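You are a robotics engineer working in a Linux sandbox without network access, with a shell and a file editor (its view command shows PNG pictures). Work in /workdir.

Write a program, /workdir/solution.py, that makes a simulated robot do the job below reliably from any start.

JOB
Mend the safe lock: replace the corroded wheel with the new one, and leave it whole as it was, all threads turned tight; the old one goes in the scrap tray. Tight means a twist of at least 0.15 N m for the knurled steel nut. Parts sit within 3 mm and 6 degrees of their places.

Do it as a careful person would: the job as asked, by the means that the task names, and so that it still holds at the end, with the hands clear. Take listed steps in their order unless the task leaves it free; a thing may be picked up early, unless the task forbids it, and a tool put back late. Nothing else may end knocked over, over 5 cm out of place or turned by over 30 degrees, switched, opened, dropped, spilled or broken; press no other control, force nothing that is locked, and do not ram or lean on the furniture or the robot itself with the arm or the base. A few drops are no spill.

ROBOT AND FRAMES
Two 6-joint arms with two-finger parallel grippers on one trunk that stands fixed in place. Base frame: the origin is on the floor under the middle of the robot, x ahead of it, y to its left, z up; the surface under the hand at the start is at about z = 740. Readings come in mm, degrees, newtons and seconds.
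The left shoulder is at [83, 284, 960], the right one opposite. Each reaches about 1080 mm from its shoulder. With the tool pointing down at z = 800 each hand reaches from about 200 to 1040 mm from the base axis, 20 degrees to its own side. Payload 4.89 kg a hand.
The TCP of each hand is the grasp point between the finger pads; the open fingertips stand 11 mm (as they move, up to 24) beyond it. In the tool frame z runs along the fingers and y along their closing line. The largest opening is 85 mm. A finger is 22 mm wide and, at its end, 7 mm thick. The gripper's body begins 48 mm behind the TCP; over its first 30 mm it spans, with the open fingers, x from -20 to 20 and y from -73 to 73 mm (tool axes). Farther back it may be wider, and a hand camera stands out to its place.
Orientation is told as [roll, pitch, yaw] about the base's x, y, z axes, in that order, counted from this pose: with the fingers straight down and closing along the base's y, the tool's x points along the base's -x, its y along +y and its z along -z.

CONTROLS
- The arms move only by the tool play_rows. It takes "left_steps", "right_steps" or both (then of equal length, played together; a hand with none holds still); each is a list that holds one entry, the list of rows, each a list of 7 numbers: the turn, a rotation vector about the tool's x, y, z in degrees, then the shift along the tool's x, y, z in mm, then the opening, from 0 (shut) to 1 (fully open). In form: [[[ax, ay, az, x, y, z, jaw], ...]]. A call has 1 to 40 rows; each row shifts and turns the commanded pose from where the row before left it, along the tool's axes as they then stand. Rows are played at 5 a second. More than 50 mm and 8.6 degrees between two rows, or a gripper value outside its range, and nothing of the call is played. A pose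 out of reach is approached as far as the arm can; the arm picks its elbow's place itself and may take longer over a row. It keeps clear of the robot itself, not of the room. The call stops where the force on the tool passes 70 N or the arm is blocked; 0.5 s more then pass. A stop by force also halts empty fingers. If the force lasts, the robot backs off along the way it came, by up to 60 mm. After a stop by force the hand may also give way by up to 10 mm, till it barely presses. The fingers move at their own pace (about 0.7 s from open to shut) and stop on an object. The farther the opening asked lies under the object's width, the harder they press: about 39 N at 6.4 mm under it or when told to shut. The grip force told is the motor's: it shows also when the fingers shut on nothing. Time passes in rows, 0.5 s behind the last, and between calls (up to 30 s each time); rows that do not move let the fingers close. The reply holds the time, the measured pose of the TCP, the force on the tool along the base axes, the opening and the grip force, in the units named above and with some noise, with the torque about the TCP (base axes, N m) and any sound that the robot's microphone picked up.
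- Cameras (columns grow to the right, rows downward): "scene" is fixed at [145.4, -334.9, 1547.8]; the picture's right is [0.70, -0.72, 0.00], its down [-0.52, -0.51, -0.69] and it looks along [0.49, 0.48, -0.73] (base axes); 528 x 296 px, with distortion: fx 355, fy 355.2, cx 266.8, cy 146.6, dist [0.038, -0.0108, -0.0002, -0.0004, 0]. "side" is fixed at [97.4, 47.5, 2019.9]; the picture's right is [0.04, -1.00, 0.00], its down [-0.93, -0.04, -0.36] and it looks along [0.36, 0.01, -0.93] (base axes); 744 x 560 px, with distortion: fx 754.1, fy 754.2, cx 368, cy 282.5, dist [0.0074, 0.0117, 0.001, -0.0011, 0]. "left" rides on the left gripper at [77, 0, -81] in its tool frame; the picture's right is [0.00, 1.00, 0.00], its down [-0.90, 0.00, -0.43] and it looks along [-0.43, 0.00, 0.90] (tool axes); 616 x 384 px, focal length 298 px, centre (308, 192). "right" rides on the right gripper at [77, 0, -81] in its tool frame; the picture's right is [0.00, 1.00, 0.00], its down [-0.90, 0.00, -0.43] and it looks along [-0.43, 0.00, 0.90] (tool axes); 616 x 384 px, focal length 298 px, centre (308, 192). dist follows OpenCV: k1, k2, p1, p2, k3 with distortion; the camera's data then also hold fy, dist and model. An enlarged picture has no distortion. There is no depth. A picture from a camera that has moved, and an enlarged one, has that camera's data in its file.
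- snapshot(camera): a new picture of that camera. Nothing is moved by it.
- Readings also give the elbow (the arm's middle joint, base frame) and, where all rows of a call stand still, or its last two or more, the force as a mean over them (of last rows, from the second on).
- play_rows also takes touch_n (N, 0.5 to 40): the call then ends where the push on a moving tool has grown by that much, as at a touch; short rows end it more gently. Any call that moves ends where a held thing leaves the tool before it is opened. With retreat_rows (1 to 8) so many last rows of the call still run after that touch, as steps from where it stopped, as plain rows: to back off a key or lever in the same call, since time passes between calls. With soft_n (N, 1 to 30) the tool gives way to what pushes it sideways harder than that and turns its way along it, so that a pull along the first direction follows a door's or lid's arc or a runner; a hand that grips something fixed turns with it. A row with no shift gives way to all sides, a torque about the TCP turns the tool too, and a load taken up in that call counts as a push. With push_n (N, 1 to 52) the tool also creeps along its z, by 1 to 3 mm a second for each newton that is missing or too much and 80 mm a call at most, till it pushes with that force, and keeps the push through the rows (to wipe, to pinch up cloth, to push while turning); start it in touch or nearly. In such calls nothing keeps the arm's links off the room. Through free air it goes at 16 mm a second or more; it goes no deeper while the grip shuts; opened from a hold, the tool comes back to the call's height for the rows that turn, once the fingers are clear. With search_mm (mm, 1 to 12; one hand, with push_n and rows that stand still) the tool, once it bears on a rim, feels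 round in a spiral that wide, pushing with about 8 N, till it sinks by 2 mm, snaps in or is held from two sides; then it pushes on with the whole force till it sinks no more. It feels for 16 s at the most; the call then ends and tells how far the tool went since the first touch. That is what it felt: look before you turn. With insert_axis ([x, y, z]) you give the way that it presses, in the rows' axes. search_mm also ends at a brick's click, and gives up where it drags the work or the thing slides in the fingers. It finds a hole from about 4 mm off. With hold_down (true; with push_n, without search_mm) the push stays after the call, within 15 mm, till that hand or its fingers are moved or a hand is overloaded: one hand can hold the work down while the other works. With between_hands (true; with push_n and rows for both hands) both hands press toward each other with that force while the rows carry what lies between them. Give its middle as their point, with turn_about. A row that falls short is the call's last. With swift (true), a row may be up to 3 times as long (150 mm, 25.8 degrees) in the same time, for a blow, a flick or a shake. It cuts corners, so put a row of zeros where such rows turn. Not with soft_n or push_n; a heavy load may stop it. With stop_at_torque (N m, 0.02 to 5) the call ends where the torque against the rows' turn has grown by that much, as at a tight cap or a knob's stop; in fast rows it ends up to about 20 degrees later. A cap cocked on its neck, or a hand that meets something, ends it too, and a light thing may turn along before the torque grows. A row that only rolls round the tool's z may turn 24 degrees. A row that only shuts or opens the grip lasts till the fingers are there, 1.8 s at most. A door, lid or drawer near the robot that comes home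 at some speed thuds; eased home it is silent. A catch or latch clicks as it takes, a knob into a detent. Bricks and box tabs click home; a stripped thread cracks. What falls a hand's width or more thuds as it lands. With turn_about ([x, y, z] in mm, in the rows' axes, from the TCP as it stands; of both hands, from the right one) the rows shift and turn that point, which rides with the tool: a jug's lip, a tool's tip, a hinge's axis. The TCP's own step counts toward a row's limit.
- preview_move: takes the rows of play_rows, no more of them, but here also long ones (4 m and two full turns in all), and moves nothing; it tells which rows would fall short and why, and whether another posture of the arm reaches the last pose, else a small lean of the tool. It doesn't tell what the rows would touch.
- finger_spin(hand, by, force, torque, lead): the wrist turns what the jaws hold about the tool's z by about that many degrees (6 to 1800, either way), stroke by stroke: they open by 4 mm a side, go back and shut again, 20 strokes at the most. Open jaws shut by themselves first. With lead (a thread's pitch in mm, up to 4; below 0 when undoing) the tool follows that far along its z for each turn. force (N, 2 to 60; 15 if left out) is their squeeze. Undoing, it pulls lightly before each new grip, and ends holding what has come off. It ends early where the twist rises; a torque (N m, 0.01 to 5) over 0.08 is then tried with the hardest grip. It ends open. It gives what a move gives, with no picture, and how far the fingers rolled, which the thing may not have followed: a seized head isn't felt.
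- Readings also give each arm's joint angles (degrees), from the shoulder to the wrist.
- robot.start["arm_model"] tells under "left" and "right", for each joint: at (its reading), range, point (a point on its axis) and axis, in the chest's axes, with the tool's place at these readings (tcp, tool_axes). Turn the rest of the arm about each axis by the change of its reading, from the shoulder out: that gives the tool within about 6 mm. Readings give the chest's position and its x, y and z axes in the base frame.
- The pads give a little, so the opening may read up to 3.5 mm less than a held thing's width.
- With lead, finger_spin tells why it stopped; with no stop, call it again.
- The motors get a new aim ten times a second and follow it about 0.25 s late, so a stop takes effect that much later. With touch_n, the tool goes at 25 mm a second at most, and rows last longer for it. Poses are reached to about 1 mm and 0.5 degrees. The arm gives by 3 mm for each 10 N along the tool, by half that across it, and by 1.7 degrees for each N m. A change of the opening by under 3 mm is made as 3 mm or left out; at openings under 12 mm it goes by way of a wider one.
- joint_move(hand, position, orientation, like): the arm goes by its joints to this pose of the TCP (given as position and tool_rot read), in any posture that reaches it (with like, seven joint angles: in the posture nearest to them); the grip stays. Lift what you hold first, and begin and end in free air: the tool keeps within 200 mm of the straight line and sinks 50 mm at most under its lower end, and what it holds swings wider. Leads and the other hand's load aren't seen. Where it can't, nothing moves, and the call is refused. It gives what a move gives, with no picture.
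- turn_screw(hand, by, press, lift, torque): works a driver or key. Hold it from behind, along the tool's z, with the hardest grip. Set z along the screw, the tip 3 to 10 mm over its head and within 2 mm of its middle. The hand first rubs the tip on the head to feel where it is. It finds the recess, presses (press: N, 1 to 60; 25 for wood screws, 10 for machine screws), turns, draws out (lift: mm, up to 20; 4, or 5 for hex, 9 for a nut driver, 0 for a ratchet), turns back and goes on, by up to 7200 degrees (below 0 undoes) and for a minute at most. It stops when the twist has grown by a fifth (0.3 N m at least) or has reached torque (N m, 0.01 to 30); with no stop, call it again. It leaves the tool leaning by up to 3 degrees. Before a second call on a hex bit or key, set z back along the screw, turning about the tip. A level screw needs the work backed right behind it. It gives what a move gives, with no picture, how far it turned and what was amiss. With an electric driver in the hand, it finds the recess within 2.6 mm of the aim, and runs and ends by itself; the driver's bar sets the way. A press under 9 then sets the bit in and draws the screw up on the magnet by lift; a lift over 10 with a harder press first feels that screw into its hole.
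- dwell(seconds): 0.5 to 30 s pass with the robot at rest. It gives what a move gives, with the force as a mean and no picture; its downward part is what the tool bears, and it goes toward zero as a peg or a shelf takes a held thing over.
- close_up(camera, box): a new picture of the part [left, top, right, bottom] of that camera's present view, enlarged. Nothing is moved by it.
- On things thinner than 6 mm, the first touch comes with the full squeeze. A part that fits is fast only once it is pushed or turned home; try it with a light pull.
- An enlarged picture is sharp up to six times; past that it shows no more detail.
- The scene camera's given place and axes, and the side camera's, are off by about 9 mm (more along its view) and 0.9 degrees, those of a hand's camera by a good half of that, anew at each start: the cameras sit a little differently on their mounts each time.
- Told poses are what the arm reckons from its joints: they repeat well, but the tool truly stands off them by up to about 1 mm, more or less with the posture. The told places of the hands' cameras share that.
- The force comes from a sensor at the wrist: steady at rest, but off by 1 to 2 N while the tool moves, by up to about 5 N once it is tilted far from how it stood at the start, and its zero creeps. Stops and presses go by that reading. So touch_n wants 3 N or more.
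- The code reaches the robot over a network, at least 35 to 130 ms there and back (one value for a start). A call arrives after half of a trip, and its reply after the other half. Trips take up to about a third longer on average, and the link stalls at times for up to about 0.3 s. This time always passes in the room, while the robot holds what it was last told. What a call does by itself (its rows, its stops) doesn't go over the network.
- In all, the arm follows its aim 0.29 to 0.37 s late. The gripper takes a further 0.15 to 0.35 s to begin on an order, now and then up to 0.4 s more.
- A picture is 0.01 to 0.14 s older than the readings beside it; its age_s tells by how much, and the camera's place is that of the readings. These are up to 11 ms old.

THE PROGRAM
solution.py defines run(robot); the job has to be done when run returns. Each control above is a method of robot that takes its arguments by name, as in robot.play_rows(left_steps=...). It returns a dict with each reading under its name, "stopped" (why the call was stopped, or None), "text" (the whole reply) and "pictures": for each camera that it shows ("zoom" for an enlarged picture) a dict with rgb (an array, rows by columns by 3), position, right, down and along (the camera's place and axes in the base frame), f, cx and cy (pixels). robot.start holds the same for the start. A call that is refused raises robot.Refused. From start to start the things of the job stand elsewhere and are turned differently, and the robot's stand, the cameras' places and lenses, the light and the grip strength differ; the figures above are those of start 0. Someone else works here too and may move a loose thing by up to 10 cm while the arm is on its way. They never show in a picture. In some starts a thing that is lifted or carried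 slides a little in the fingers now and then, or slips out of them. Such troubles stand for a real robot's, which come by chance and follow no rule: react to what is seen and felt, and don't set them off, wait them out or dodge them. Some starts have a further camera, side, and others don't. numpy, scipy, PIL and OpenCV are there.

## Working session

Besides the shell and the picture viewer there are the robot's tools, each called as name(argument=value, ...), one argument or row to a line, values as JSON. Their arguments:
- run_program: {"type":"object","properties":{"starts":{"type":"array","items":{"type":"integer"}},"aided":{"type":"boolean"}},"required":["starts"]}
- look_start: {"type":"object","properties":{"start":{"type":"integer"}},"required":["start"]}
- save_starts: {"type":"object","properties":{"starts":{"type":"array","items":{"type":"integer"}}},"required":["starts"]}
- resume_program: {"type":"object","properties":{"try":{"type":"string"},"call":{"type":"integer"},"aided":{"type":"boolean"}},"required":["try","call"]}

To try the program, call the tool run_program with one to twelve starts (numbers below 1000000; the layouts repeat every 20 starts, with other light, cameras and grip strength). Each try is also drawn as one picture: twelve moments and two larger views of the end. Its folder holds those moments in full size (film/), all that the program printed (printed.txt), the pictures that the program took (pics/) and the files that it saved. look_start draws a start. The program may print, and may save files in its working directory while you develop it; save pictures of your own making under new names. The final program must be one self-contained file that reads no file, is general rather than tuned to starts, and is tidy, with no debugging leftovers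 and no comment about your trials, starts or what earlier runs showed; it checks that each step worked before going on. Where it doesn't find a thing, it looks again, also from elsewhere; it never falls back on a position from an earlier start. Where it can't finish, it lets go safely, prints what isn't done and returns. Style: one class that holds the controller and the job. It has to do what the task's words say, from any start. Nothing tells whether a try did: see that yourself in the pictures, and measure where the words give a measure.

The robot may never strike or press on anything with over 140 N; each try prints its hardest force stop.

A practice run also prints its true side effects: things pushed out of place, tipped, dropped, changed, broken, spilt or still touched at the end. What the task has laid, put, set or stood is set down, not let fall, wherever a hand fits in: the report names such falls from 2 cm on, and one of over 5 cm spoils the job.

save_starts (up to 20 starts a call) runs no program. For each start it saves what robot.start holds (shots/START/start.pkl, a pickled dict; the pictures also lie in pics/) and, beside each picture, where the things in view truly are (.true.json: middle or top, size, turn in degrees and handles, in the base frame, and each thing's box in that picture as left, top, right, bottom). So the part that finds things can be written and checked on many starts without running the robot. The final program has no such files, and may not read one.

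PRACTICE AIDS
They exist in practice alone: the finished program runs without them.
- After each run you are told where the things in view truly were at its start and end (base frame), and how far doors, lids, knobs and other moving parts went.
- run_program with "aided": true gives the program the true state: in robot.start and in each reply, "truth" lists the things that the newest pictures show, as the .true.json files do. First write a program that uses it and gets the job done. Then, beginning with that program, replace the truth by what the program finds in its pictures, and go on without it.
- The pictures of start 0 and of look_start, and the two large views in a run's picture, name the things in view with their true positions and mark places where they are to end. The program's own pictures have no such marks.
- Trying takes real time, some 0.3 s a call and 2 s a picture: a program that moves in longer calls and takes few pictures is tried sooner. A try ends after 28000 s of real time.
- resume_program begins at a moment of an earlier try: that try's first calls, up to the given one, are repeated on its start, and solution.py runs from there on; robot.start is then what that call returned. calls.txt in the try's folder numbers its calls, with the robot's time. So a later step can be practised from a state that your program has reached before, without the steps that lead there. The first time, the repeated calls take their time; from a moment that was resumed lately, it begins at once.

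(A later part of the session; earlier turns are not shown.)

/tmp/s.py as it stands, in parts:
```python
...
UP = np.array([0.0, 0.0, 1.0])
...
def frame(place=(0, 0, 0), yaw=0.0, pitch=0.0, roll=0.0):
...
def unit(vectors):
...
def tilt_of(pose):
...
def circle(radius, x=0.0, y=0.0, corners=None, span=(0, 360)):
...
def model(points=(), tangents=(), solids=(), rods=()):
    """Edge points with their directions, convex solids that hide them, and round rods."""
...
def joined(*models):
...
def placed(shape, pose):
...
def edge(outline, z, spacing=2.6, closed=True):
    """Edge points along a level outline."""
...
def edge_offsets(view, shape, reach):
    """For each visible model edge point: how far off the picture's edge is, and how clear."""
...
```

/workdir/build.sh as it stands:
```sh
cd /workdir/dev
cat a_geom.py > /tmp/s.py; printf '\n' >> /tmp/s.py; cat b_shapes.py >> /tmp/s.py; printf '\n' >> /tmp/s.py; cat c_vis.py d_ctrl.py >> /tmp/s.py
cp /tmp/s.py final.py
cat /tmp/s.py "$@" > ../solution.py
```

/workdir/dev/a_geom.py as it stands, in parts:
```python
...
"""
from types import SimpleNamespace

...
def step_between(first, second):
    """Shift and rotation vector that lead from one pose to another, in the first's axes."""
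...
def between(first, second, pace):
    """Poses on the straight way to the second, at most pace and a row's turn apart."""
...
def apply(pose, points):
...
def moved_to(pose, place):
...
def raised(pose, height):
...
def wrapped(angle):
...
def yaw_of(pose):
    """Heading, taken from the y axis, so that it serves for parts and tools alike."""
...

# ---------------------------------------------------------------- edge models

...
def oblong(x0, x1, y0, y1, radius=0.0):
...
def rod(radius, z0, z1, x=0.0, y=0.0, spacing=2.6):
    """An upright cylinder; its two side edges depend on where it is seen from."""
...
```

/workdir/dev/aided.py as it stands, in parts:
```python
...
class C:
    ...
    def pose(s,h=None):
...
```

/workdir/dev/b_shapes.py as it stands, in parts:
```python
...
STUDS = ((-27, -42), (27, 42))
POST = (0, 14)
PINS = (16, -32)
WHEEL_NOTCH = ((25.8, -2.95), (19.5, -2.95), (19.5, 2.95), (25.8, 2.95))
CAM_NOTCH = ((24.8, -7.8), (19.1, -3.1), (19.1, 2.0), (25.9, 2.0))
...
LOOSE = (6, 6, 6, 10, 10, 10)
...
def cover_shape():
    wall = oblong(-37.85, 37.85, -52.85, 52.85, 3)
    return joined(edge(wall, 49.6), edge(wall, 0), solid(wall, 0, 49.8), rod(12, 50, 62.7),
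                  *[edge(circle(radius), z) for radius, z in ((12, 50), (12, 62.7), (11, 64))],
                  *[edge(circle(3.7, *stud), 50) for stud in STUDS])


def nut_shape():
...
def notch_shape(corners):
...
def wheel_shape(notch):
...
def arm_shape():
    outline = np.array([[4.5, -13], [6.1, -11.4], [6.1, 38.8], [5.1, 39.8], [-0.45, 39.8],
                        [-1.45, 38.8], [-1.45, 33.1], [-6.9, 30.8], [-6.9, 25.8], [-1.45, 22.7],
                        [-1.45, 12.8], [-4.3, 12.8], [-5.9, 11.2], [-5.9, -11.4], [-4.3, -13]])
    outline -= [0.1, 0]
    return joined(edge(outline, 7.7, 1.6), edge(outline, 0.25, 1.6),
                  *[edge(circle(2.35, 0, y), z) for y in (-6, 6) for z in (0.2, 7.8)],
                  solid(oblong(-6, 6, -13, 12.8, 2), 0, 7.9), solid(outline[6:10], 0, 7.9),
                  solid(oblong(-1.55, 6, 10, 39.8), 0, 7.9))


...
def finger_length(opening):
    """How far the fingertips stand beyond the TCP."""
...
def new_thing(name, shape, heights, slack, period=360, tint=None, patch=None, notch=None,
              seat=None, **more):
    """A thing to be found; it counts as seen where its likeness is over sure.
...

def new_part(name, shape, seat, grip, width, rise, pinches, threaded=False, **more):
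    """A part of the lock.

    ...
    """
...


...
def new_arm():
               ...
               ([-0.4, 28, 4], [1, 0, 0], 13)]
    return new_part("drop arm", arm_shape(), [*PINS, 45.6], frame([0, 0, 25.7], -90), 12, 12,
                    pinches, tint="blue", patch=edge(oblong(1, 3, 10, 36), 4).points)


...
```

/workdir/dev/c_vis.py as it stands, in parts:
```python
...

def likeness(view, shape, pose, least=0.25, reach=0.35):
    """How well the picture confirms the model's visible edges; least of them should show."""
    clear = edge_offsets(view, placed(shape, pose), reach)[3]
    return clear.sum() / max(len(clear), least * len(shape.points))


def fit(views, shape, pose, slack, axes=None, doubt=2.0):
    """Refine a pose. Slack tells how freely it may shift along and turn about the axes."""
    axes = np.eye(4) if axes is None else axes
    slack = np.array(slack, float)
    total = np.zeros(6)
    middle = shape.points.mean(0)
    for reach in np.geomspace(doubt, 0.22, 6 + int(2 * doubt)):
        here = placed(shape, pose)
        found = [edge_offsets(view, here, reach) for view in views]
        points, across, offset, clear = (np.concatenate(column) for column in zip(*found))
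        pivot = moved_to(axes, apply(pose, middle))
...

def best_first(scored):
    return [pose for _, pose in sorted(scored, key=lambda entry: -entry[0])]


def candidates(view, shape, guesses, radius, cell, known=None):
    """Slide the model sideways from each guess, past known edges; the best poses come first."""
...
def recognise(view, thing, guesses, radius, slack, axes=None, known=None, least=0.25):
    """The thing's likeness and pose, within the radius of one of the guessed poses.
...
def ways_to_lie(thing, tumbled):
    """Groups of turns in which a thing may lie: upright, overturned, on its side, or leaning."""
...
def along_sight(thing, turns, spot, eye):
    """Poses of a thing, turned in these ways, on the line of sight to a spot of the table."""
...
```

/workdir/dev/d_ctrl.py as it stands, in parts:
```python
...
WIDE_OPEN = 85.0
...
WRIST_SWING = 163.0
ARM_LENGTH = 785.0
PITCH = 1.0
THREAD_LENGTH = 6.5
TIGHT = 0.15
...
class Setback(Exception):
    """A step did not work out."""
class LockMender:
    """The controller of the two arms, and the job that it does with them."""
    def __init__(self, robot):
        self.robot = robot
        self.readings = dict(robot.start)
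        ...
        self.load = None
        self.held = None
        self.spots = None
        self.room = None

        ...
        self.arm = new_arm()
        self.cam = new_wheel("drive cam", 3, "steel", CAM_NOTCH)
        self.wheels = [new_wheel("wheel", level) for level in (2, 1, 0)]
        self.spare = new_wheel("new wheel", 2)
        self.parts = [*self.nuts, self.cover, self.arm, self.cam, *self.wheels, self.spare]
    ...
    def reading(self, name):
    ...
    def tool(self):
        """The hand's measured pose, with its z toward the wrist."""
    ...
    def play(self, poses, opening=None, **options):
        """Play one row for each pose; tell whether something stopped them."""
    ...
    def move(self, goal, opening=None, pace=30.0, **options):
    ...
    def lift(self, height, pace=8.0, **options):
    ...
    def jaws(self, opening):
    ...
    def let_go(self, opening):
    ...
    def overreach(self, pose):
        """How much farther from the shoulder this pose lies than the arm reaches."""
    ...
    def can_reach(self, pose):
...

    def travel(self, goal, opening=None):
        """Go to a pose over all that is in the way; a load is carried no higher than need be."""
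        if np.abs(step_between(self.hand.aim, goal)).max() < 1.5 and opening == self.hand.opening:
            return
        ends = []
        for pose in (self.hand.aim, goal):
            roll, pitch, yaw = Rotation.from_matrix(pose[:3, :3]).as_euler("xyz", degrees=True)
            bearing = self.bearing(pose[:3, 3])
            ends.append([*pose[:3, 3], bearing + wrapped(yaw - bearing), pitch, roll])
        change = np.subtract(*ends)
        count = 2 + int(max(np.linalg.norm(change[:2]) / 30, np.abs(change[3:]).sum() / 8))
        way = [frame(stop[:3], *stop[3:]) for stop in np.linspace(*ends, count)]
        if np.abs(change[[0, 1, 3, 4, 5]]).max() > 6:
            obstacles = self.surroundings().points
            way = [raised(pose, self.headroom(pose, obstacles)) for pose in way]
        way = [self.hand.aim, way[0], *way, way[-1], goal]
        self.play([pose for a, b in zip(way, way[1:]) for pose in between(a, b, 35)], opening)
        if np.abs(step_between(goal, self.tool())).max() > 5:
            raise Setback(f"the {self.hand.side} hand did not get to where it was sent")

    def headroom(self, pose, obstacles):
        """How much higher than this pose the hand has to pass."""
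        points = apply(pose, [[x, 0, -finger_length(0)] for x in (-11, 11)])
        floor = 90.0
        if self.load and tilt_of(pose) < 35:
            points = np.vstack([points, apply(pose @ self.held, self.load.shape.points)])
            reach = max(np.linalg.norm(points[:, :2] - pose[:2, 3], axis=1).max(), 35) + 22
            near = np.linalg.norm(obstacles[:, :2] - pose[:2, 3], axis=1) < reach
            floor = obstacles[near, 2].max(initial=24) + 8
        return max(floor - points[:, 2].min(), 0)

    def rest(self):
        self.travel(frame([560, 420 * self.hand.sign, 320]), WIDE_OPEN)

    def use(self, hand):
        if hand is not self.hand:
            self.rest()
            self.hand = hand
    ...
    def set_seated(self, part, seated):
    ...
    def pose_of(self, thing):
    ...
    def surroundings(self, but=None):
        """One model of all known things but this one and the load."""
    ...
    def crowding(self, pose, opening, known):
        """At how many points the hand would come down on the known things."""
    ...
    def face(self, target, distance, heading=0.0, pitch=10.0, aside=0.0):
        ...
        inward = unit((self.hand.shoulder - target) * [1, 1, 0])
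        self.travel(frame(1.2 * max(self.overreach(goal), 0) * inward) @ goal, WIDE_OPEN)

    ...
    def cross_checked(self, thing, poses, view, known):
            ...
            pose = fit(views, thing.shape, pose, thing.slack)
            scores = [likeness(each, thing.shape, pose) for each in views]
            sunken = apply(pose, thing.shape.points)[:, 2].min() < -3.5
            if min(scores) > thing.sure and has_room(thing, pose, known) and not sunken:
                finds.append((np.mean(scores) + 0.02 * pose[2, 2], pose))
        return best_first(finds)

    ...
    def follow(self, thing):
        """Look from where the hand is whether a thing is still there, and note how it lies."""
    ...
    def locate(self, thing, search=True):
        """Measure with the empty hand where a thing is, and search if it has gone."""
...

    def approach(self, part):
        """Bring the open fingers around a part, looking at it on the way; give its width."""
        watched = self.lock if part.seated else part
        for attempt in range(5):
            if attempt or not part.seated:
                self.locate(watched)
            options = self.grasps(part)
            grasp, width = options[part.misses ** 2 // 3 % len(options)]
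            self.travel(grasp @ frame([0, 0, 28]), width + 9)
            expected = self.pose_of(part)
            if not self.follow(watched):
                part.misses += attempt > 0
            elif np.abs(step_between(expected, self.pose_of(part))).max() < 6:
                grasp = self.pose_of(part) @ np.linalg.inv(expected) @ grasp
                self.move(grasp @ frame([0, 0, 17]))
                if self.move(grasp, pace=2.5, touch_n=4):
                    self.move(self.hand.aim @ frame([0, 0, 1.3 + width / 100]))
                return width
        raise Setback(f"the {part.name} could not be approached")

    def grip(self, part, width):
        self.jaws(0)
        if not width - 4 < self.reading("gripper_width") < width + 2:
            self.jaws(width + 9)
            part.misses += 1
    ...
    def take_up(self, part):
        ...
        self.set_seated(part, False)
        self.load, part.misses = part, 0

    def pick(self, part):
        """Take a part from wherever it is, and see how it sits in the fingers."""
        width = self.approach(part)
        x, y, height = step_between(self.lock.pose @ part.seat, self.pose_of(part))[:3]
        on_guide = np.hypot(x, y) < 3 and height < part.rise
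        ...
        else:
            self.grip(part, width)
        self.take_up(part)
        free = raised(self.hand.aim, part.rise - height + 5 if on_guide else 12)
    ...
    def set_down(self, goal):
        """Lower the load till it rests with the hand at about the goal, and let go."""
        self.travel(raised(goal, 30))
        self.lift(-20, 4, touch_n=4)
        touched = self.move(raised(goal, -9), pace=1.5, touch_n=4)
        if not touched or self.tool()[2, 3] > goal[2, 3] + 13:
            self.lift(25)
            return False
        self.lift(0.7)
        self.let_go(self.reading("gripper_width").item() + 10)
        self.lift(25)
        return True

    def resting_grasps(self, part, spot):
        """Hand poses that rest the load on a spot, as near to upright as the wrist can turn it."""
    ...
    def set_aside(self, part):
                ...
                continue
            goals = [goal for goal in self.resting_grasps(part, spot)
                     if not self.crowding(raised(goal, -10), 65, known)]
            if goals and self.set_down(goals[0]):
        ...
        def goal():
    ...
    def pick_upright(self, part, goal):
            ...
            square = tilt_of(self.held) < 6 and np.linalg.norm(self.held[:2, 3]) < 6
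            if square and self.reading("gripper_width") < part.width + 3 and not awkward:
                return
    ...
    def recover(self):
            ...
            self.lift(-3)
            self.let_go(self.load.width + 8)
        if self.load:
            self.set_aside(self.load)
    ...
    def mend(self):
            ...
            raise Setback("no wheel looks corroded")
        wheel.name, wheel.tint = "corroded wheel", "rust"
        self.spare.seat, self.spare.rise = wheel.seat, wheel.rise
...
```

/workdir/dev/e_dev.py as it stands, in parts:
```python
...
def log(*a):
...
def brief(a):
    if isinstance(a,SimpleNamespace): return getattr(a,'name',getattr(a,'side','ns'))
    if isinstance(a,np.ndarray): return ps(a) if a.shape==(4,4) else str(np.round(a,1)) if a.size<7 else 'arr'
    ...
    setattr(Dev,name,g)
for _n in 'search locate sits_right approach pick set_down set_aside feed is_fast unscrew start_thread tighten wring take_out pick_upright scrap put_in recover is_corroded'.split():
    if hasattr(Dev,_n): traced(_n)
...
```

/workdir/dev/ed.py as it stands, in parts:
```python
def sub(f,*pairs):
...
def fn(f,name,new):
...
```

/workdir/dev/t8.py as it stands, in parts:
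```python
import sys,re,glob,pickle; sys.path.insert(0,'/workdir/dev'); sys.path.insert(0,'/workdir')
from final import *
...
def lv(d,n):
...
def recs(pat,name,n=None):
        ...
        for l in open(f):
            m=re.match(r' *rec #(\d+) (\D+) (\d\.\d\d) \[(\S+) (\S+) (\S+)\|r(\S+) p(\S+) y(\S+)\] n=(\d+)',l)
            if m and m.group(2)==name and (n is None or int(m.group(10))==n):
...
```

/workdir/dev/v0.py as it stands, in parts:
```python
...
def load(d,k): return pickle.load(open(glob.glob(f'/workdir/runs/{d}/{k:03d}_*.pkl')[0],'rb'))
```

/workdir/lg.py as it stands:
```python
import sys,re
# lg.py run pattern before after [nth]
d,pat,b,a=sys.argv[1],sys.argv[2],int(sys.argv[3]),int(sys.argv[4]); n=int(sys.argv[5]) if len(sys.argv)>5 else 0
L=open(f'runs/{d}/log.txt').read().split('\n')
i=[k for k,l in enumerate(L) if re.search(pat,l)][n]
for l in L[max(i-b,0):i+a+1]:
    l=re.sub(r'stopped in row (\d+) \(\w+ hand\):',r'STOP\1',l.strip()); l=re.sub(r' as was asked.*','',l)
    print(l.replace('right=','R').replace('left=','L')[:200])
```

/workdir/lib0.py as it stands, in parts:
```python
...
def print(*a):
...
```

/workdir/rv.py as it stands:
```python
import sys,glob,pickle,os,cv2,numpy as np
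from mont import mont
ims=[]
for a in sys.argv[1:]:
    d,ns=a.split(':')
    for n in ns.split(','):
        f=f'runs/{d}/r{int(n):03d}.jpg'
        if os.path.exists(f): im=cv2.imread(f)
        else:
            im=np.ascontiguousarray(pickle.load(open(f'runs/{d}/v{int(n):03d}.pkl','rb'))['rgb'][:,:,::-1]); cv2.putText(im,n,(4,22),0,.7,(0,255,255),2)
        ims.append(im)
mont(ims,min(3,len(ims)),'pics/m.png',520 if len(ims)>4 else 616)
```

```bash
cd /workdir/dev && cat > /tmp/e4.py <<'EOF'
import sys; sys.path.insert(0,'/workdir/dev')
from ed import *
sub('b_shapes.py',
'''    return joined(edge(outline, 7.7, 1.6), edge(outline, 0.25, 1.6),
''','''    corners = [(5.5, -12.5), (5.7, 39.5), (-1.3, 39.5), (-7, 30.8), (-7, 25.8), (-5.5, 12.3),
               (-5.5, -12.5)]
    uprights = [(x, y, z) for x, y in corners for z in np.linspace(1, 7, 5)]
    return joined(edge(outline, 7.7, 1.6), edge(outline, 0.25, 1.6),
                  model(uprights, [UP] * len(uprights)),
''')
EOF
python3 /tmp/e4.py; sh ../build.sh e_dev.py x_fault.py; cat > t13.py <<'EOF'
from t8 import *
import collections
SH={'nut':nut_shape(),'cover':cover_shape(),'drop arm':arm_shape(),'drive cam':wheel_shape(CAM_NOTCH),'new wheel':wheel_shape(WHEEL_NOTCH),'corroded wheel':wheel_shape(WHEEL_NOTCH)}
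def bal(v,sh,P):
    p,a,o,c=edge_offsets(v,placed(sh,P),.35)
    if len(c)<3: return 0,0
    n=unit((a@v.pose[:3,:3])[:,:2]); w=(n@circle(1,corners=12)[:6].T)**4
    return c.mean(),(c@w/(w.sum(0)+1)).min()
R=collections.defaultdict(list)
for f in sorted(glob.glob('/workdir/runs/01[578]*/log.txt')):
    L=open(f).read().split('\n')
    for i,l in enumerate(L):
        m=re.match(r' *inspect (\D+) \[(\S+) (\S+) (\S+)\|r(\S+) p(\S+) y(\S+)\] err \[(.*)\] true tilt (\S+)',l)
        if not m or m.group(1) not in SH: continue
        x,y,z,r,p,yw=map(float,m.groups()[1:7]); P=frame([x,y,z],yw,p,r); e=np.linalg.norm(np.array(m.group(8).split(),float))
        ok=e<4 and abs(tilt_of(P)-float(m.group(9)))<10
        if not ok and m.group(1)=='drive cam': continue
        ns=[int(re.match(r' *rec #(\d+)',q).group(1)) for q in L[i-2:i]]
        b=np.array([bal(lv(f[:-8],n),SH[m.group(1)],P) for n in ns])
        R[m.group(1),bool(ok)].append((round(b[:,1].mean(),2),round(b[:,0].mean(),2),int(tilt_of(P)),f.split('/')[-2][1:].replace('_start','s')+'#%d'%ns[0]))
for k,v in sorted(R.items()):
    v=sorted(v,reverse=not k[1]); print(k,len(v),' '.join('%.2f/%.2f t%d %s;'%x for x in v[:7]))
EOF
python3 t13.py
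```

```text
('corroded wheel', True) 60 0.64/0.70 t0 15s10#152; 0.64/0.70 t0 17s1#172; 0.64/0.72 t0 17s13#173; 0.65/0.72 t0 15s18#41; 0.65/0.72 t14 18s3#162; 0.66/0.72 t14 18s3#164; 0.67/0.72 t0 18s1#306;
('cover', False) 4 0.83/0.86 t170 18s3#82; 0.80/0.85 t171 18s3#92; 0.76/0.82 t173 18s3#96; 0.46/0.65 t177 18s3#100;
('cover', True) 61 0.38/0.63 t89 18s6#65; 0.57/0.66 t0 18s12#149; 0.61/0.68 t0 18s1#252; 0.61/0.70 t0 18s13#292; 0.62/0.68 t0 15s1#81; 0.62/0.70 t0 18s1#260; 0.63/0.66 t0 15s18#73;
('drive cam', True) 63 0.64/0.70 t9 18s4#55; 0.68/0.73 t1 15s9#79; 0.70/0.75 t0 17s4#124; 0.70/0.75 t0 18s1#131; 0.70/0.76 t0 18s13#252; 0.71/0.76 t0 17s13#204; 0.72/0.76 t0 15s1#61;
('drop arm', False) 58 0.17/0.62 t65 18s2#189; 0.16/0.61 t65 18s2#158; 0.15/0.55 t75 18s2#144; 0.14/0.61 t65 18s2#161; 0.11/0.75 t109 18s6#151; 0.11/0.60 t65 18s2#266; 0.11/0.60 t65 18s2#229;
('drop arm', True) 84 0.46/0.63 t88 18s1#67; 0.49/0.60 t91 18s1#210; 0.55/0.66 t2 15s5#110; 0.58/0.67 t1 18s13#274; 0.59/0.74 t1 18s5#132; 0.59/0.75 t1 15s15#90; 0.59/0.75 t3 18s1#250;
('new wheel', True) 60 0.60/0.69 t1 15s15#70; 0.67/0.73 t0 15s5#90; 0.67/0.73 t0 17s4#122; 0.67/0.73 t0 17s5#110; 0.68/0.73 t0 17s1#197; 0.68/0.73 t1 15s18#43; 0.68/0.74 t0 18s13#250;
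('nut', False) 28 0.60/0.69 t27 17s12#99; 0.45/0.55 t17 17s12#29; 0.17/0.54 t73 18s4#277; 0.17/0.52 t73 18s4#234; 0.16/0.54 t73 18s4#226; 0.16/0.53 t73 18s4#251; 0.15/0.54 t73 18s4#260;
('nut', True) 123 0.47/0.74 t89 18s4#299; 0.50/0.75 t89 18s4#291; 0.51/0.67 t89 18s5#160; 0.53/0.74 t89 18s4#295; 0.54/0.70 t90 18s3#235; 0.55/0.65 t17 18s0#43; 0.56/0.72 t89 18s3#239;
```

```bash
cd /workdir && python3 lg.py 018_start6 "SETBACK.*did not get" 9 8 0 | cut -c1-160; sed -n 484,486p runs/018_start6/calls.txt | cut -c1-300; python3 rv.py 018_start6:65,66,67,123 018_start2:150,152
```

```text
inspect drop arm [695.1 11.4 58.5|r-121.4 p-50.8 y115.5] err [-22.   50.1  29.5] true tilt 90 yaw -8.0
c480 R30 t1000 [698.5 46.7 88.4|r32.7 p0.0 y167.2] F 1.0 0.1 1.1 Tz -0.04 w 62.1 0.0
rec #176 drop arm 0.11 [708.9 11.5 58.5|r-121.4 p-50.8 y116.9] n=1 0.1s
!!! SETBACK approach the drop arm could not be approached
RECOVER
c482 R1 t1001 [698.4 46.8 87.9|r32.7 p0.0 y167.2] F 1.1 0.3 1.0 Tz -0.04 w 68.0 0.1
c483 R3 t1002 [698.3 46.7 107.8|r32.7 p0.0 y167.2] F 1.3 0.6 0.3 Tz -0.07 w 68.0 0.1
LOCATE lock
c484 R29 t1004 [702.8 47.7 111.6|r28.4 p-0.1 y147.2] F 0.6 0.3 0.6 Tz 0.01 w 84.8 0.0
!!! SETBACK locate the right hand did not get to where it was sent
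RECOVER
c485 R1 t1005 [702.8 47.7 111.8|r28.5 p-0.1 y147.3] F 0.6 0.2 0.7 Tz 0.0 w 84.8 0.0
c486 R3 t1006 [700.6 46.2 131.8|r28.3 p0.4 y147.3] F 0.8 0.6 0.2 Tz 0.0 w 85.1 0.0
LOCATE lock
c487 R26 t1007 [700.6 46.3 131.7|r28.3 p0.4 y147.3] F 0.7 0.7 0.1 Tz 0.0 w 85.1 0.0
!!! SETBACK locate the right hand did not get to where it was sent
RECOVER
c488 R1 t1008 [700.5 46.3 131.7|r28.3 p0.4 y147.3] F 0.6 0.7 0.0 Tz 0.01 w 85.1 0.1
484 1003.8 s play_rows
485 1004.7 s play_rows
486 1006.1 s play_rows
```

View /workdir/pics/m.png

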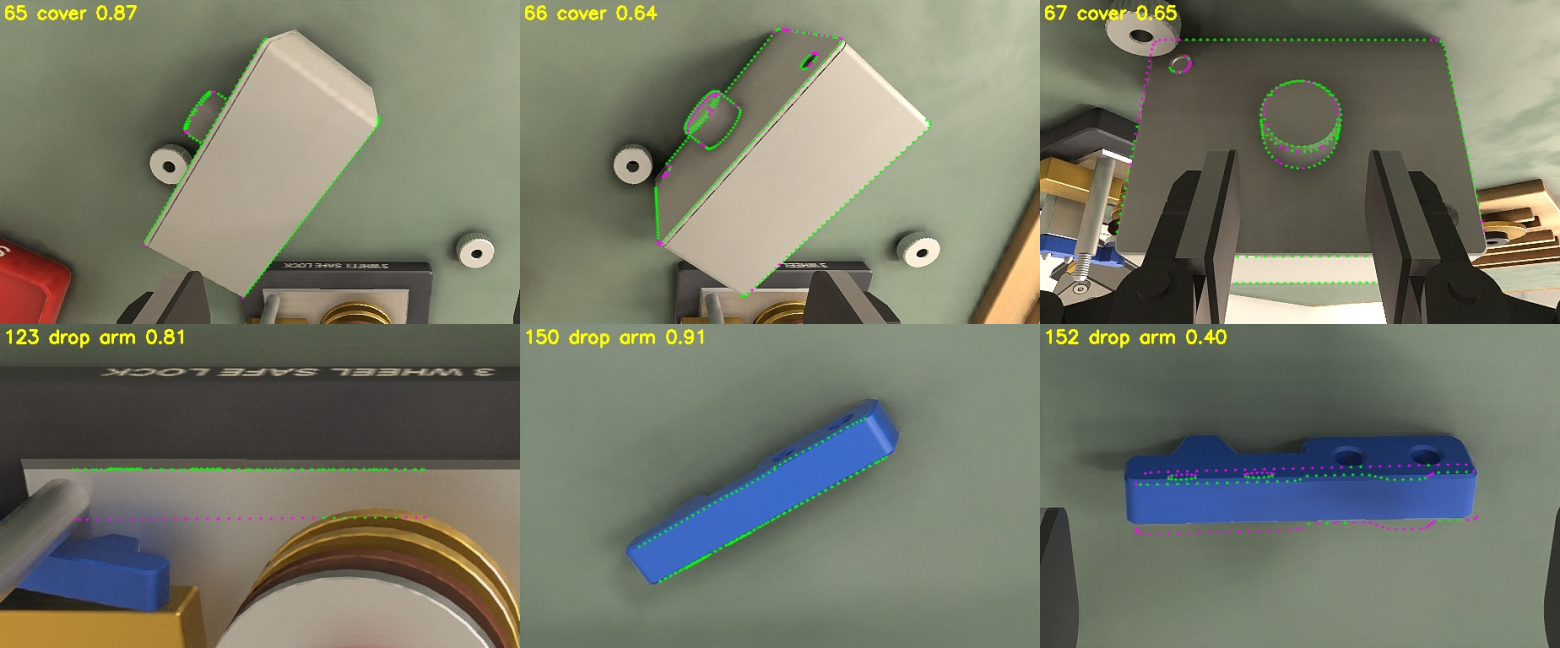

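```bash
cd /workdir && cat > solution.py <<'EOF'
def run(robot):
    print(robot.start["right_joint angles"], robot.start["right_tool_rot"])
    r = robot.play_rows(right_steps=[[[0, 0, 6, 0, 0, 0, 1.0]] * 5])
    print(r["stopped"], r["text"][:200], '...', r["text"][-450:], r["right_joint angles"], r["right_tool_rot"])
    print(robot.preview_move(right_steps=[[[0, 0, 6, 0, 0, 0, 1.0]] * 5])["text"][:600])
EOF
```

```text
(no output)
```

resume_program(
  try="018_start6",
  call=484,
)

```text
start 6: the program ran to its end; ended at 1006 s after 2 calls; force stops 0; side effects: none; picture: runs/019_start6/film.png
truly, at the start (base frame, mm): wheel middle [593.0, 223.0, 761.0], turned -90.0 degrees; safe lock cover middle [735.0, 20.0, 784.0], turned -90.0 degrees; knurled steel nut middle [762.0, 62.0, 809.0], turned -90.0 degrees; knurled steel nut middle [708.0, -22.0, 809.0], turned -90.0 degrees; scrap top [705.0, -237.0, 744.0], turned -121.0 degrees; safe lock parts board middle [658.0, 297.0, 748.0], turned -90.0 degrees; scrap tray middle [705.0, -237.0, 752.0], turned -121.0 degrees; safe lock plate middle [735.0, 20.0, 775.0], turned -90.0 degrees; safe lock leaflet middle [952.0, -3.0, 873.0], turned -87.0 degrees
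truly, at the end (base frame, mm): wheel middle [735.0, 34.0, 759.0], turned -90.0 degrees; wheel middle [735.0, 34.0, 768.0], turned -90.0 degrees; wheel middle [593.0, 223.0, 761.0], turned -90.0 degrees; drive cam middle [735.0, 34.0, 786.0], turned -91.0 degrees; blue drop arm middle [716.0, -28.0, 760.0], turned -98.0 degrees; safe lock cover middle [518.0, 95.0, 772.0], turned 157.0 degrees; knurled steel nut middle [613.0, -75.0, 746.0], turned -104.0 degrees; knurled steel nut middle [672.0, 110.0, 746.0], turned 51.0 degrees; corroded wheel middle [735.0, 34.0, 777.0], turned -91.0 degrees; scrap top [705.0, -237.0, 744.0], turned -121.0 degrees; safe lock plate middle [735.0, 20.0, 775.0], turned -90.0 degrees; safe lock leaflet middle [952.0, -3.0, 873.0], turned -87.0 degrees; safe lock parts board middle [658.0, 297.0, 748.0], turned -90.0 degrees; scrap tray middle [705.0, -237.0, 752.0], turned -121.0 degrees
[30.1, 78.8, 0.0, 1.6, 54.6, 102.4, -114.3] [28.4, -0.1, 147.2]
None time_s: 1005.5
left_position: [560.0, 420.0, 1061.0]
left_tool_rot: [-0.1, 0.1, 0.1]
left_contact_force: [-0.1, -0.6, -0.1]
left_ft_torque: [0.08, 0.0, -0.01]
left_gripper_width: 85.1
left_grip_force: ... n: [702.2, 47.5, 851.3]
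right_tool_rot: [25.0, 13.9, 120.5]
right_contact_force: [0.9, 0.7, 0.7]
right_ft_torque: [-0.01, 0.12, 0.02]
right_gripper_width: 84.8
right_grip_force: 0.0
right_joint angles: [30.2, 75.9, 0.0, 7.7, 58.0, 102.7, -84.3]
right_elbow: [413.0, -206.8, 1063.9]
right joints allow a turn about the tool's z of: [260.0, -90.0]
chest position: [0.1, 0.0, 960.0]
chest axes: [[1.0, 0.0, -0.0001], [0.0, 1.0, 0.0], [0.0001, 0.0, 1.0]] [30.2, 75.9, 0.0, 7.7, 58.0, 102.7, -84.3] [25.0, 13.9, 120.5]
every row is in reach
```

```bash
cd /workdir/dev && cat > /tmp/e5.py <<'EOF'
import sys; sys.path.insert(0,'/workdir/dev')
from ed import *
s=open('b_shapes.py').read()
s=s[:s.index('def new_part(')]+'''def new_part(name, shape, seat, grip, width, rise, pinch, threaded=False, lengthwise=False, **more):
    """A part of the lock.

    It comes free when lifted from its seat by rise. The hand takes it from the top at the
    pose grip, where it is width wide. To be turned over it is taken at pinch, a point and
    the width there: across a diameter, or else lengthwise.
    """
    return new_thing(name, shape, (0, 17, 40, 62), LOOSE, seat=frame(seat), grip=grip,
                     width=width, rise=rise, pinch=pinch, threaded=threaded,
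                     lengthwise=lengthwise, approaches=0, **more)


def new_nut(stud):
    return new_part("nut", nut_shape(), [*stud, 62], frame([0, 0, 26.5]), 22, 10,
                    ([0, 0, 8.5], 22), period=0, threaded=True)


def new_cover():
    return new_part("cover", cover_shape(), [0, 0, 12], frame([0, 0, 76]), 24, 60,
                    ([0, 0, 63], 24), period=180)


def new_arm():
    return new_part("drop arm", arm_shape(), [*PINS, 45.6], frame([0, 0, 25.7], -90), 12, 12,
                    ([2, 13.4, 4], 53), lengthwise=True, tint="blue",
                    patch=edge(oblong(1, 3, 10, 36), 4).points)


def new_wheel(name, level, tint="brass", notch=WHEEL_NOTCH):
    return new_part(name, wheel_shape(notch), [*POST, 15 + 9 * level], frame([0, 0, 28.2]), 26,
                    41 - 9 * level, ([0, 0, 1.75], 52), tint=tint, notch=notch_shape(notch),
                    patch=edge(circle(22), 1.75).points)


# ---------------------------------------------------------------- ways to hold a part

def new_hold(purpose, pose, width):
    return SimpleNamespace(purpose=purpose, pose=pose, width=width)


def fitting_holds(part, pose):
    """Holds from the part's top, in which it can be put into the lock."""
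    spins = (0, 180) if part.lengthwise else (0, 20, -20, 180, 45, -45, 135, -135, 90, -90)
    return [new_hold("fit", pose @ frame(yaw=spin) @ part.grip, part.width) for spin in spins]


def turning_holds(part, pose):
    """Holds in which tipping the hand turns a fallen part toward upright."""
    point, width = part.pinch
    if part.lengthwise:
        lines = [pose[:3, 1]]
    elif tilt_of(pose) > 168:
        lines = [frame(yaw=yaw)[:3, 1] for yaw in (0, 45, -45, 90)]
    else:
        lines = [unit(np.cross(UP, pose[:3, 2]))]
    length = finger_length(width)
    ground = max(apply(pose, part.shape.points)[:, 2].min(), 0) + 1.2
    holds = []
    for (lean, shift), (x, y, z) in product(((-33, 5), (0, 0)), (*lines, *np.negative(lines))):
        if abs(z) < 0.4 and np.cross([x, y, z], UP) @ pose[:3, 2] < 0.25:
            grasp = (frame(apply(pose, point), np.degrees(np.arctan2(-x, y)),
                           roll=np.degrees(np.arcsin(z)))
                     @ frame(pitch=lean) @ frame([shift, 0, length - 5]))
            tips = apply(grasp, [[side, 0, -length] for side in (-11, 11)])
            holds.append(new_hold("turn", raised(grasp, max(ground - tips[:, 2].min(), 0)), width))
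    return holds


def freeing_holds(part, pose):
    """Any holds from straight above, good for getting a part out of a tight place."""
    points = apply(pose, part.shape.points)
    holds = []
    for shift, yaw in product((0, 7, -7, 16, -16), range(0, 360, 20)):
        over = frame(apply(pose, part.middle) * [1, 1, 0], yaw) @ frame([shift, 0, 0])
        x, y, z = apply(np.linalg.inv(over), points).T
        y, z = y[np.abs(x) < 11], z[np.abs(x) < 11]
        if abs(shift) < 0.7 * part.radius and np.abs(x).min() < 5:
            tips = max(z.min() + 1.2, z.max() - 14, 1.2)
            y = y[z >= min(tips, z.max())]
            grasp = over @ frame([0, (y.min() + y.max()) / 2, tips + finger_length(np.ptp(y))])
            if np.ptp(y) < WIDE_OPEN - 9:
                holds.append((-np.ptp(y) - abs(shift), new_hold("free", grasp, np.ptp(y))))
    return best_first(holds)
'''
open('b_shapes.py','w').write(s)
sub('b_shapes.py',
'''                  *[edge(circle(3.7, *stud), 50) for stud in STUDS])''',
'''                  *[edge(circle(3.7, *stud), 50) for stud in STUDS],
                  *[rod(3, 0, 49, *corner) for corner in oblong(-34.85, 34.85, -49.85, 49.85)])''')
sub('a_geom.py','from types import','from itertools import product\nfrom types import',
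'''# ---------------------------------------------------------------- edge models''',
'''def best_first(scored):
    return [item for _, item in sorted(scored, key=lambda entry: -entry[0])]


# ---------------------------------------------------------------- edge models''')
fn('c_vis.py','best_first','')
fn('c_vis.py','likeness','''
def likeness(view, shape, pose, least=0.25, reach=0.35):
    """How well the picture confirms the model's visible edges, those of every direction.

    At least the share least of the model's edges should be visible.
    """
    _, across, _, clear = edge_offsets(view, placed(shape, pose), reach)
    overall = clear.sum() / max(len(clear), least * len(shape.points))
    weights = (unit(across @ view.pose[:3, :2]) @ circle(1, corners=12).T) ** 4
    return min(overall, ((clear @ weights + 2 * overall) / (weights.sum(0) + 2)).min() + 0.17)


def evidence(view, shape, pose):
    """How many of the picture's edges the model explains, less those that it claims in vain."""
    return (edge_offsets(view, placed(shape, pose), 0.35)[3] - 0.45).sum()
''')
sub('d_ctrl.py',
'finds.append((np.mean(scores) + 0.02 * pose[2, 2], pose))','finds.append((sum(evidence(each, thing.shape, pose) for each in views), pose))',
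'''        self.held = None
''','''        self.hold = None
        self.held = None
''',
'''        self.travel(frame(1.2 * max(self.overreach(goal), 0) * inward) @ goal, WIDE_OPEN)''',
'''        goal = frame(1.2 * max(self.overreach(goal), 0) * inward) @ goal
        self.travel(raised(goal, self.headroom(goal, self.surroundings().points)), WIDE_OPEN)''',
'''            if square and self.reading("gripper_width") < part.width + 3 and not awkward:''',
'''            if self.hold.purpose == "fit" and square and not awkward:''',
'''            self.let_go(self.load.width + 8)
        if self.load:''','''            self.let_go(self.hold.width + 8)
        if self.load:''')
fn('d_ctrl.py','travel','''
    def travel(self, goal, opening=None):
        """Go to a pose over all that is in the way, and feel the way down to it."""
        start = self.hand.aim
        change = np.abs(step_between(start, goal))
        if change.max() < 1.5 and opening == self.hand.opening:
            return
        way = [moved_to(goal, [*goal[:2, 3], max(start[2, 3], goal[2, 3])])]
        if max(*np.abs(goal - start)[:2, 3], *change[3:]) > 6:
            obstacles = self.surroundings().points
            way = [raised(pose, self.headroom(pose, obstacles)) for pose in self.route(start, goal)]
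        way = [start, way[0], *way]
        stopped = self.play([pose for a, b in zip(way, way[1:]) for pose in between(a, b, 35)],
                            opening)
        if not stopped and 2.5 < way[-1][2, 3] - goal[2, 3] and self.is_at(way[-1]):
            self.move(goal, pace=5, touch_n=8)
        if not self.is_at(goal):
            raise Setback(f"the {self.hand.side} hand did not get to where it was sent")

    def is_at(self, pose):
        return np.abs(step_between(pose, self.tool())).max() < 6

    def route(self, start, goal):
        """Poses from start to goal that keep the wrist in its range, and upright on the way."""
        stops = []
        for pose in (start, goal):
            roll, pitch, yaw = Rotation.from_matrix(pose[:3, :3]).as_euler("xyz", degrees=True)
            bearing = self.bearing(pose[:3, 3])
            stops.append(np.array([*pose[:3, 3], bearing + wrapped(yaw - bearing), pitch, roll]))
        if max(tilt_of(start), tilt_of(goal)) > 15:
            stops[1:1] = [stop * [1, 1, 1, 1, 0, 0] for stop in stops]
        way = [start]
        for a, b in zip(stops, stops[1:]):
            count = 2 + int(max(np.linalg.norm((b - a)[:2]) / 30, np.abs(b - a)[3:].sum() / 8))
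            way += [frame(stop[:3], *stop[3:]) for stop in np.linspace(a, b, count)[1:]]
        return way
''')
fn('d_ctrl.py','headroom','''
    def headroom(self, pose, obstacles):
        """How much higher than this pose the hand has to pass; a load is carried low."""
        points = apply(pose, [[x, 0, -finger_length(0)] for x in (-11, 11)])
        if self.load:
            points = np.vstack([points, apply(pose @ self.held, self.load.shape.points)])
        reach = max(np.linalg.norm(points[:, :2] - pose[:2, 3], axis=1).max(), 35) + 22
        near = np.linalg.norm(obstacles[:, :2] - pose[:2, 3], axis=1) < reach
        floor = obstacles[near, 2].max(initial=24 if self.load and tilt_of(pose) < 35 else 82)
        return max(floor + 8 - points[:, 2].min(), 0)
''')
fn('d_ctrl.py','grasps','''
    def choose_hold(self, part):
        """The freest hold within reach; after approaches that came to nothing, another."""
        pose, known = self.pose_of(part), self.surroundings(part)
        holds = fitting_holds(part, pose) if tilt_of(pose) < 40 else turning_holds(part, pose)
        holds = [hold for hold in holds + freeing_holds(part, pose) if self.can_reach(hold.pose)]
        if not holds:
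            raise Setback(f"the {part.name} lies out of reach")
        holds.sort(key=lambda hold: sum(
            self.crowding(hold.pose @ frame([x, 0, 0]), hold.width + 7, known)
            for x in (-1.5, 1.5)) // 6)
        return holds[part.approaches ** 2 // 4 % len(holds)]
''')
fn('d_ctrl.py','approach','''
    def approach(self, part):
        """Bring the open fingers around a part, looking on the way whether it is still there."""
        watched = self.lock if part.seated else part
        for attempt in range(5):
            last = self.pose_of(part)
            if attempt or not part.seated:
                self.locate(watched)
            expected = self.pose_of(part)
            unmoved = attempt and np.abs(step_between(last, expected)).max() < 3
            hold = self.hold = self.choose_hold(part)
            part.approaches += 1
            self.travel(hold.pose @ frame([0, 0, 28]), hold.width + 9)
            seen = self.follow(watched)
            if (seen or unmoved) and np.abs(step_between(expected, self.pose_of(part))).max() < 6:
                grasp = self.pose_of(part) @ np.linalg.inv(expected) @ hold.pose
                self.move(grasp @ frame([0, 0, 26]))
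                if self.move(grasp, pace=2.5, touch_n=4):
                    self.move(self.hand.aim @ frame([0, 0, 1.3 + hold.width / 100]))
                if self.is_at(grasp):
                    return
                self.move(grasp @ frame([0, 0, 28]))
        raise Setback(f"the {part.name} could not be approached")
''')
fn('d_ctrl.py','grip','''
    def grip(self, part, width, exact=True):
        self.jaws(0)
        if not (width - 4 if exact else 5) < self.reading("gripper_width") < width + 2:
            self.jaws(width + 9)
            raise Setback(f"the fingers missed the {part.name}")
''')
sub('d_ctrl.py',
'self.load, part.misses = part, 0','self.load, part.approaches = part, 0',
'''        width = self.approach(part)
''','''        self.approach(part)
''',
'''            self.grip(part, width)
        self.take_up''','''            self.grip(part, self.hold.width, self.hold.purpose != "free")
        self.take_up''',
'''        self.travel(raised(goal, 30))
        self.lift(-20''','''        try:
            self.travel(raised(goal, 30))
        except Setback:
            if not self.load:
                raise
            return False
        self.lift(-20''',
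'''        self.let_go(self.reading("gripper_width").item() + 10)
        self.lift(25)
        return True''','''        self.let_go(min(self.reading("gripper_width").item() + 10, WIDE_OPEN))
        self.lift(25)
        return True''',
'''            goals = [goal for goal in self.resting_grasps(part, spot)
''','''            turning = self.hold.purpose == "turn" and len(tried) < 2
            goals = [goal for goal in self.resting_grasps(part, spot, turning)
''')
fn('d_ctrl.py','resting_grasps','''
    def resting_grasps(self, part, spot, turning=False):
        """Hand poses that rest the load on a spot, so that it lies well for the next hold."""
        x, y, z = self.held[:3, 2]
        pitch = -np.degrees(np.arctan2(x, z))
        sideways = self.bearing(spot) - 80 * self.hand.sign
        if z > 0.85:
            heading = yaw_of(self.lock.pose) - yaw_of(frame(pitch=pitch) @ self.held)
        elif turning:
            heading, pitch = sideways, pitch % 360
            pitch = min(pitch - 90 * (pitch > 125 and not part.notch), STEEPEST_TIP)
        else:
            heading, pitch = sideways - np.degrees(np.arctan2(-y, -x)), 0
        for aside in (0, 25, -25, 50, -50, 90, -90)[:3 if turning and z <= 0.85 else None]:
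            turn = frame(yaw=heading + aside, pitch=pitch)
            lowest = apply(turn @ self.held, part.shape.points)[:, 2].min()
            pose = moved_to(turn, spot - [*apply(turn @ self.held, part.middle)[:2], lowest])
            if self.can_reach(pose):
                yield pose
''')
sub('d_ctrl.py','ARM_LENGTH = 785.0\n','ARM_LENGTH = 785.0\nSTEEPEST_TIP = 70.0\n')
sub('e_dev.py',"    if isinstance(a,SimpleNamespace): return","    if hasattr(a,'purpose'): return '%s %s w%.0f'%(a.purpose,ps(a.pose),a.width)\n    if isinstance(a,SimpleNamespace): return","'search locate","'choose_hold search locate")
EOF
python3 /tmp/e5.py && sh ../build.sh e_dev.py x_fault.py && cat > t14.py <<'EOF'
from t8 import *
import time,collections
st=pickle.load(open('/workdir/shots/0/start.pkl','rb'))
m=LockMender(SimpleNamespace(start=st)); m.lock.pose=frame([635,20,0])
def ps(P):
    if P is None: return 'None'
    r,p,y=Rotation.from_matrix(P[:3,:3]).as_euler('xyz',degrees=True); return '[%.0f %.0f %.1f|r%.0f p%.0f y%.0f]'%(*P[:3,3],r,p,y)
def show(p):
    k=m.surroundings(p); o=[]; t=time.time()
    for p.approaches in (0,2,3): h=m.choose_hold(p); o.append('%s %s w%d c%d'%(h.purpose,ps(h.pose),h.width,m.crowding(h.pose,h.width+7,k)))
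    print(p.name,'%.1fs'%((time.time()-t)/3),*o)
for p in m.parts[:-1]:
    show(p); m.set_seated(p,False); p.pose=None
for p in (m.cam,*m.wheels): m.set_seated(p,True)
for P in (frame([575.4,17,0],-7),frame([573,17,0],154),frame([591,29,12],11),frame([635,-44,34.3],174,0,180),frame([500,0,8],0,180),frame([500,0,6],0,90),frame([613,-41,21],-8,90)):
    m.arm.pose=P; show(m.arm)
m.arm.pose=None; m.set_seated(m.cover,True); n=m.nuts[0]
for P in (frame([575.5,20,0]),frame([568.7,41.7,11],32.5,0,90),frame([500,0,11],0,90)):
    n.pose=P; show(n)
# scores of earlier true matches under the new measure
T={'lock':None,'cover':m.cover,'nut':n,'drop arm':m.arm,'drive cam':m.cam,'new wheel':m.spare,'scrap tray':m.tray}
for nm,t in T.items():
    if t is None: continue
    for k in (1,3,9,10):
        a=np.array([(s,likeness(lv(d,i),t.shape,P,.05 if k==1 else .25)) for d,i,s,P in recs('015',nm,k) if s>.5])
        if len(a): print(nm,k,len(a),'old',np.sort(a[:,0])[:3],'new',np.round(np.sort(a[:,1])[:3],2))
for d,i,t,spot in (('018_start2',150,m.arm,(488,-179)),('018_start2',151,m.arm,(488,-179)),('018_start3',80,m.cover,(735,-30))):
    v=lv('/workdir/runs/'+d,i)
    for turns in ways_to_lie(t,True):
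        s,P=recognise(v,t,along_sight(t,turns,np.array([*spot,0.]),v.pose[:3,3]),45,LOOSE); print(d,i,'%.2f'%s,'%.0f'%evidence(v,t.shape,P),ps(P),'tilt %.0f'%tilt_of(P))
EOF
python3 t14.py 2>&1 | grep -v Warn
```

```text
nut 0.7s fit [608 -22 88.5|r0 p0 y0] w22 c0 fit [608 -22 88.5|r0 p0 y20] w22 c0 fit [608 -22 88.5|r0 p0 y-20] w22 c0
nut 0.7s fit [662 62 88.5|r0 p0 y0] w22 c0 fit [662 62 88.5|r0 p0 y20] w22 c0 fit [662 62 88.5|r0 p0 y-20] w22 c0
cover 0.8s fit [635 20 88.0|r0 p0 y0] w24 c0 fit [635 20 88.0|r0 p0 y20] w24 c0 fit [635 20 88.0|r0 p0 y-20] w24 c0
drop arm 0.7s fit [651 -12 71.3|r0 p0 y-90] w12 c0 fit [651 -12 71.3|r0 p0 y90] w12 c0 free [651 1 71.2|r0 p0 y100] w15 c0
drive cam 0.6s fit [635 34 70.2|r0 p0 y0] w26 c0 fit [635 34 70.2|r0 p0 y20] w26 c0 fit [635 34 70.2|r0 p0 y-20] w26 c0
wheel 0.5s fit [635 34 61.2|r0 p0 y0] w26 c0 fit [635 34 61.2|r0 p0 y20] w26 c0 fit [635 34 61.2|r0 p0 y-20] w26 c0
wheel 0.4s fit [635 34 52.2|r0 p0 y0] w26 c0 fit [635 34 52.2|r0 p0 y20] w26 c0 fit [635 34 52.2|r0 p0 y180] w26 c0
wheel 0.3s fit [635 34 43.2|r0 p0 y20] w26 c2 fit [635 34 43.2|r0 p0 y45] w26 c0 fit [635 34 43.2|r0 p0 y-135] w26 c1
drop arm 0.6s free [566 13 25.4|r0 p0 y-160] w26 c0 free [566 13 25.4|r0 p0 y20] w26 c0 free [570 30 21.9|r0 p0 y180] w52 c0
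drop arm 0.6s free [558 -9 25.6|r0 p0 y-140] w17 c0 free [558 -9 25.6|r0 p0 y40] w17 c0 free [562 -0 25.0|r0 p0 y-160] w30 c0
drop arm 0.6s free [583 62 37.6|r0 p0 y140] w18 c2 free [583 62 37.6|r0 p0 y-40] w18 c2 free [578 63 37.6|r0 p0 y-20] w18 c0
drop arm 0.6s free [635 -38 51.9|r0 p0 y-80] w16 c2 free [635 -38 51.9|r0 p0 y100] w16 c2 free [635 -47 51.9|r0 p0 y-100] w13 c0
drop arm 0.6s turn [494 13 24.6|r0 p-33 y0] w53 c0 turn [498 13 21.9|r0 p0 y0] w53 c0 turn [498 13 21.9|r0 p0 y180] w53 c0
drop arm 0.6s turn [504 13 21.7|r0 p0 y180] w53 c0 free [504 13 25.4|r0 p0 y80] w11 c0 free [504 13 25.4|r0 p0 y100] w11 c0
drop arm 0.6s free [614 -35 38.9|r0 p0 y-160] w40 c0 free [614 -35 38.9|r0 p0 y20] w40 c0 free [619 -28 37.2|r0 p0 y20] w50 c0
nut 0.6s free [569 22 25.4|r0 p0 y-20] w21 c1 free [568 20 25.4|r0 p0 y180] w21 c0 free [568 20 25.4|r0 p0 y0] w21 c0
nut 0.5s free [572 35 32.0|r0 p0 y0] w19 c0 free [572 35 32.0|r0 p0 y180] w19 c0 free [566 33 32.0|r0 p0 y-160] w16 c0
nut 0.5s turn [508 0 30.2|r0 p0 y180] w22 c0 free [507 -0 32.0|r0 p0 y80] w15 c0 free [507 0 32.0|r0 p0 y100] w15 c0
cover 1 14 old [0.65 0.69 0.69] new [0.66 0.69 0.69]
cover 9 56 old [0.71 0.72 0.73] new [0.69 0.7  0.71]
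cover 10 38 old [0.7  0.71 0.72] new [0.72 0.72 0.73]
nut 1 24 old [0.64 0.67 0.7 ] new [0.64 0.67 0.7 ]
nut 9 98 old [0.64 0.65 0.68] new [0.63 0.65 0.67]
nut 10 72 old [0.76 0.77 0.78] new [0.75 0.76 0.77]
drop arm 1 12 old [0.81 0.83 0.83] new [0.78 0.79 0.79]
drop arm 9 48 old [0.81 0.83 0.83] new [0.74 0.76 0.76]
drop arm 10 36 old [0.73 0.73 0.73] new [0.7 0.7 0.7]
drive cam 1 13 old [0.8  0.8  0.81] new [0.79 0.8  0.8 ]
drive cam 9 50 old [0.78 0.79 0.79] new [0.78 0.79 0.79]
drive cam 10 36 old [0.7  0.73 0.76] new [0.7  0.73 0.75]
new wheel 1 12 old [0.76 0.8  0.8 ] new [0.76 0.8  0.8 ]
new wheel 9 48 old [0.75 0.76 0.79] new [0.72 0.76 0.76]
new wheel 10 24 old [0.72 0.73 0.73] new [0.71 0.73 0.73]
scrap tray 1 12 old [0.56 0.62 0.64] new [0.55 0.59 0.64]
scrap tray 3 72 old [0.59 0.6  0.6 ] new [0.59 0.6  0.6 ]
018_start2 150 0.42 -6 [492 -189 7.4|r3 p-9 y31] tilt 10
018_start2 150 0.47 3 [481 -168 8.2|r178 p-10 y27] tilt 169
018_start2 150 0.76 54 [477 -169 7.3|r150 p-88 y59] tilt 92
018_start2 150 0.53 13 [478 -167 10.0|r50 p-53 y160] tilt 67
018_start2 150 0.52 28 [481 -167 3.0|r166 p-12 y29] tilt 161
018_start2 151 0.40 -5 [481 -167 1.2|r3 p15 y-154] tilt 15
018_start2 151 0.38 -11 [495 -190 3.9|r178 p4 y-148] tilt 175
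018_start2 151 0.83 66 [477 -169 5.2|r114 p-87 y95] tilt 91
018_start2 151 0.54 30 [495 -191 3.7|r-5 p-26 y29] tilt 26
018_start2 151 0.56 35 [479 -170 11.8|r-171 p-26 y29] tilt 153
018_start3 80 0.76 104 [729 -30 24.7|r1 p9 y173] tilt 9
018_start3 80 0.81 84 [719 -27 76.9|r176 p-11 y-7] tilt 168
018_start3 80 0.49 8 [683 -22 34.1|r-40 p-87 y-146] tilt 88
018_start3 80 0.77 105 [729 -30 24.7|r-1 p-9 y-7] tilt 9
018_start3 80 0.83 67 [719 -27 76.6|r176 p-13 y-7] tilt 166
```

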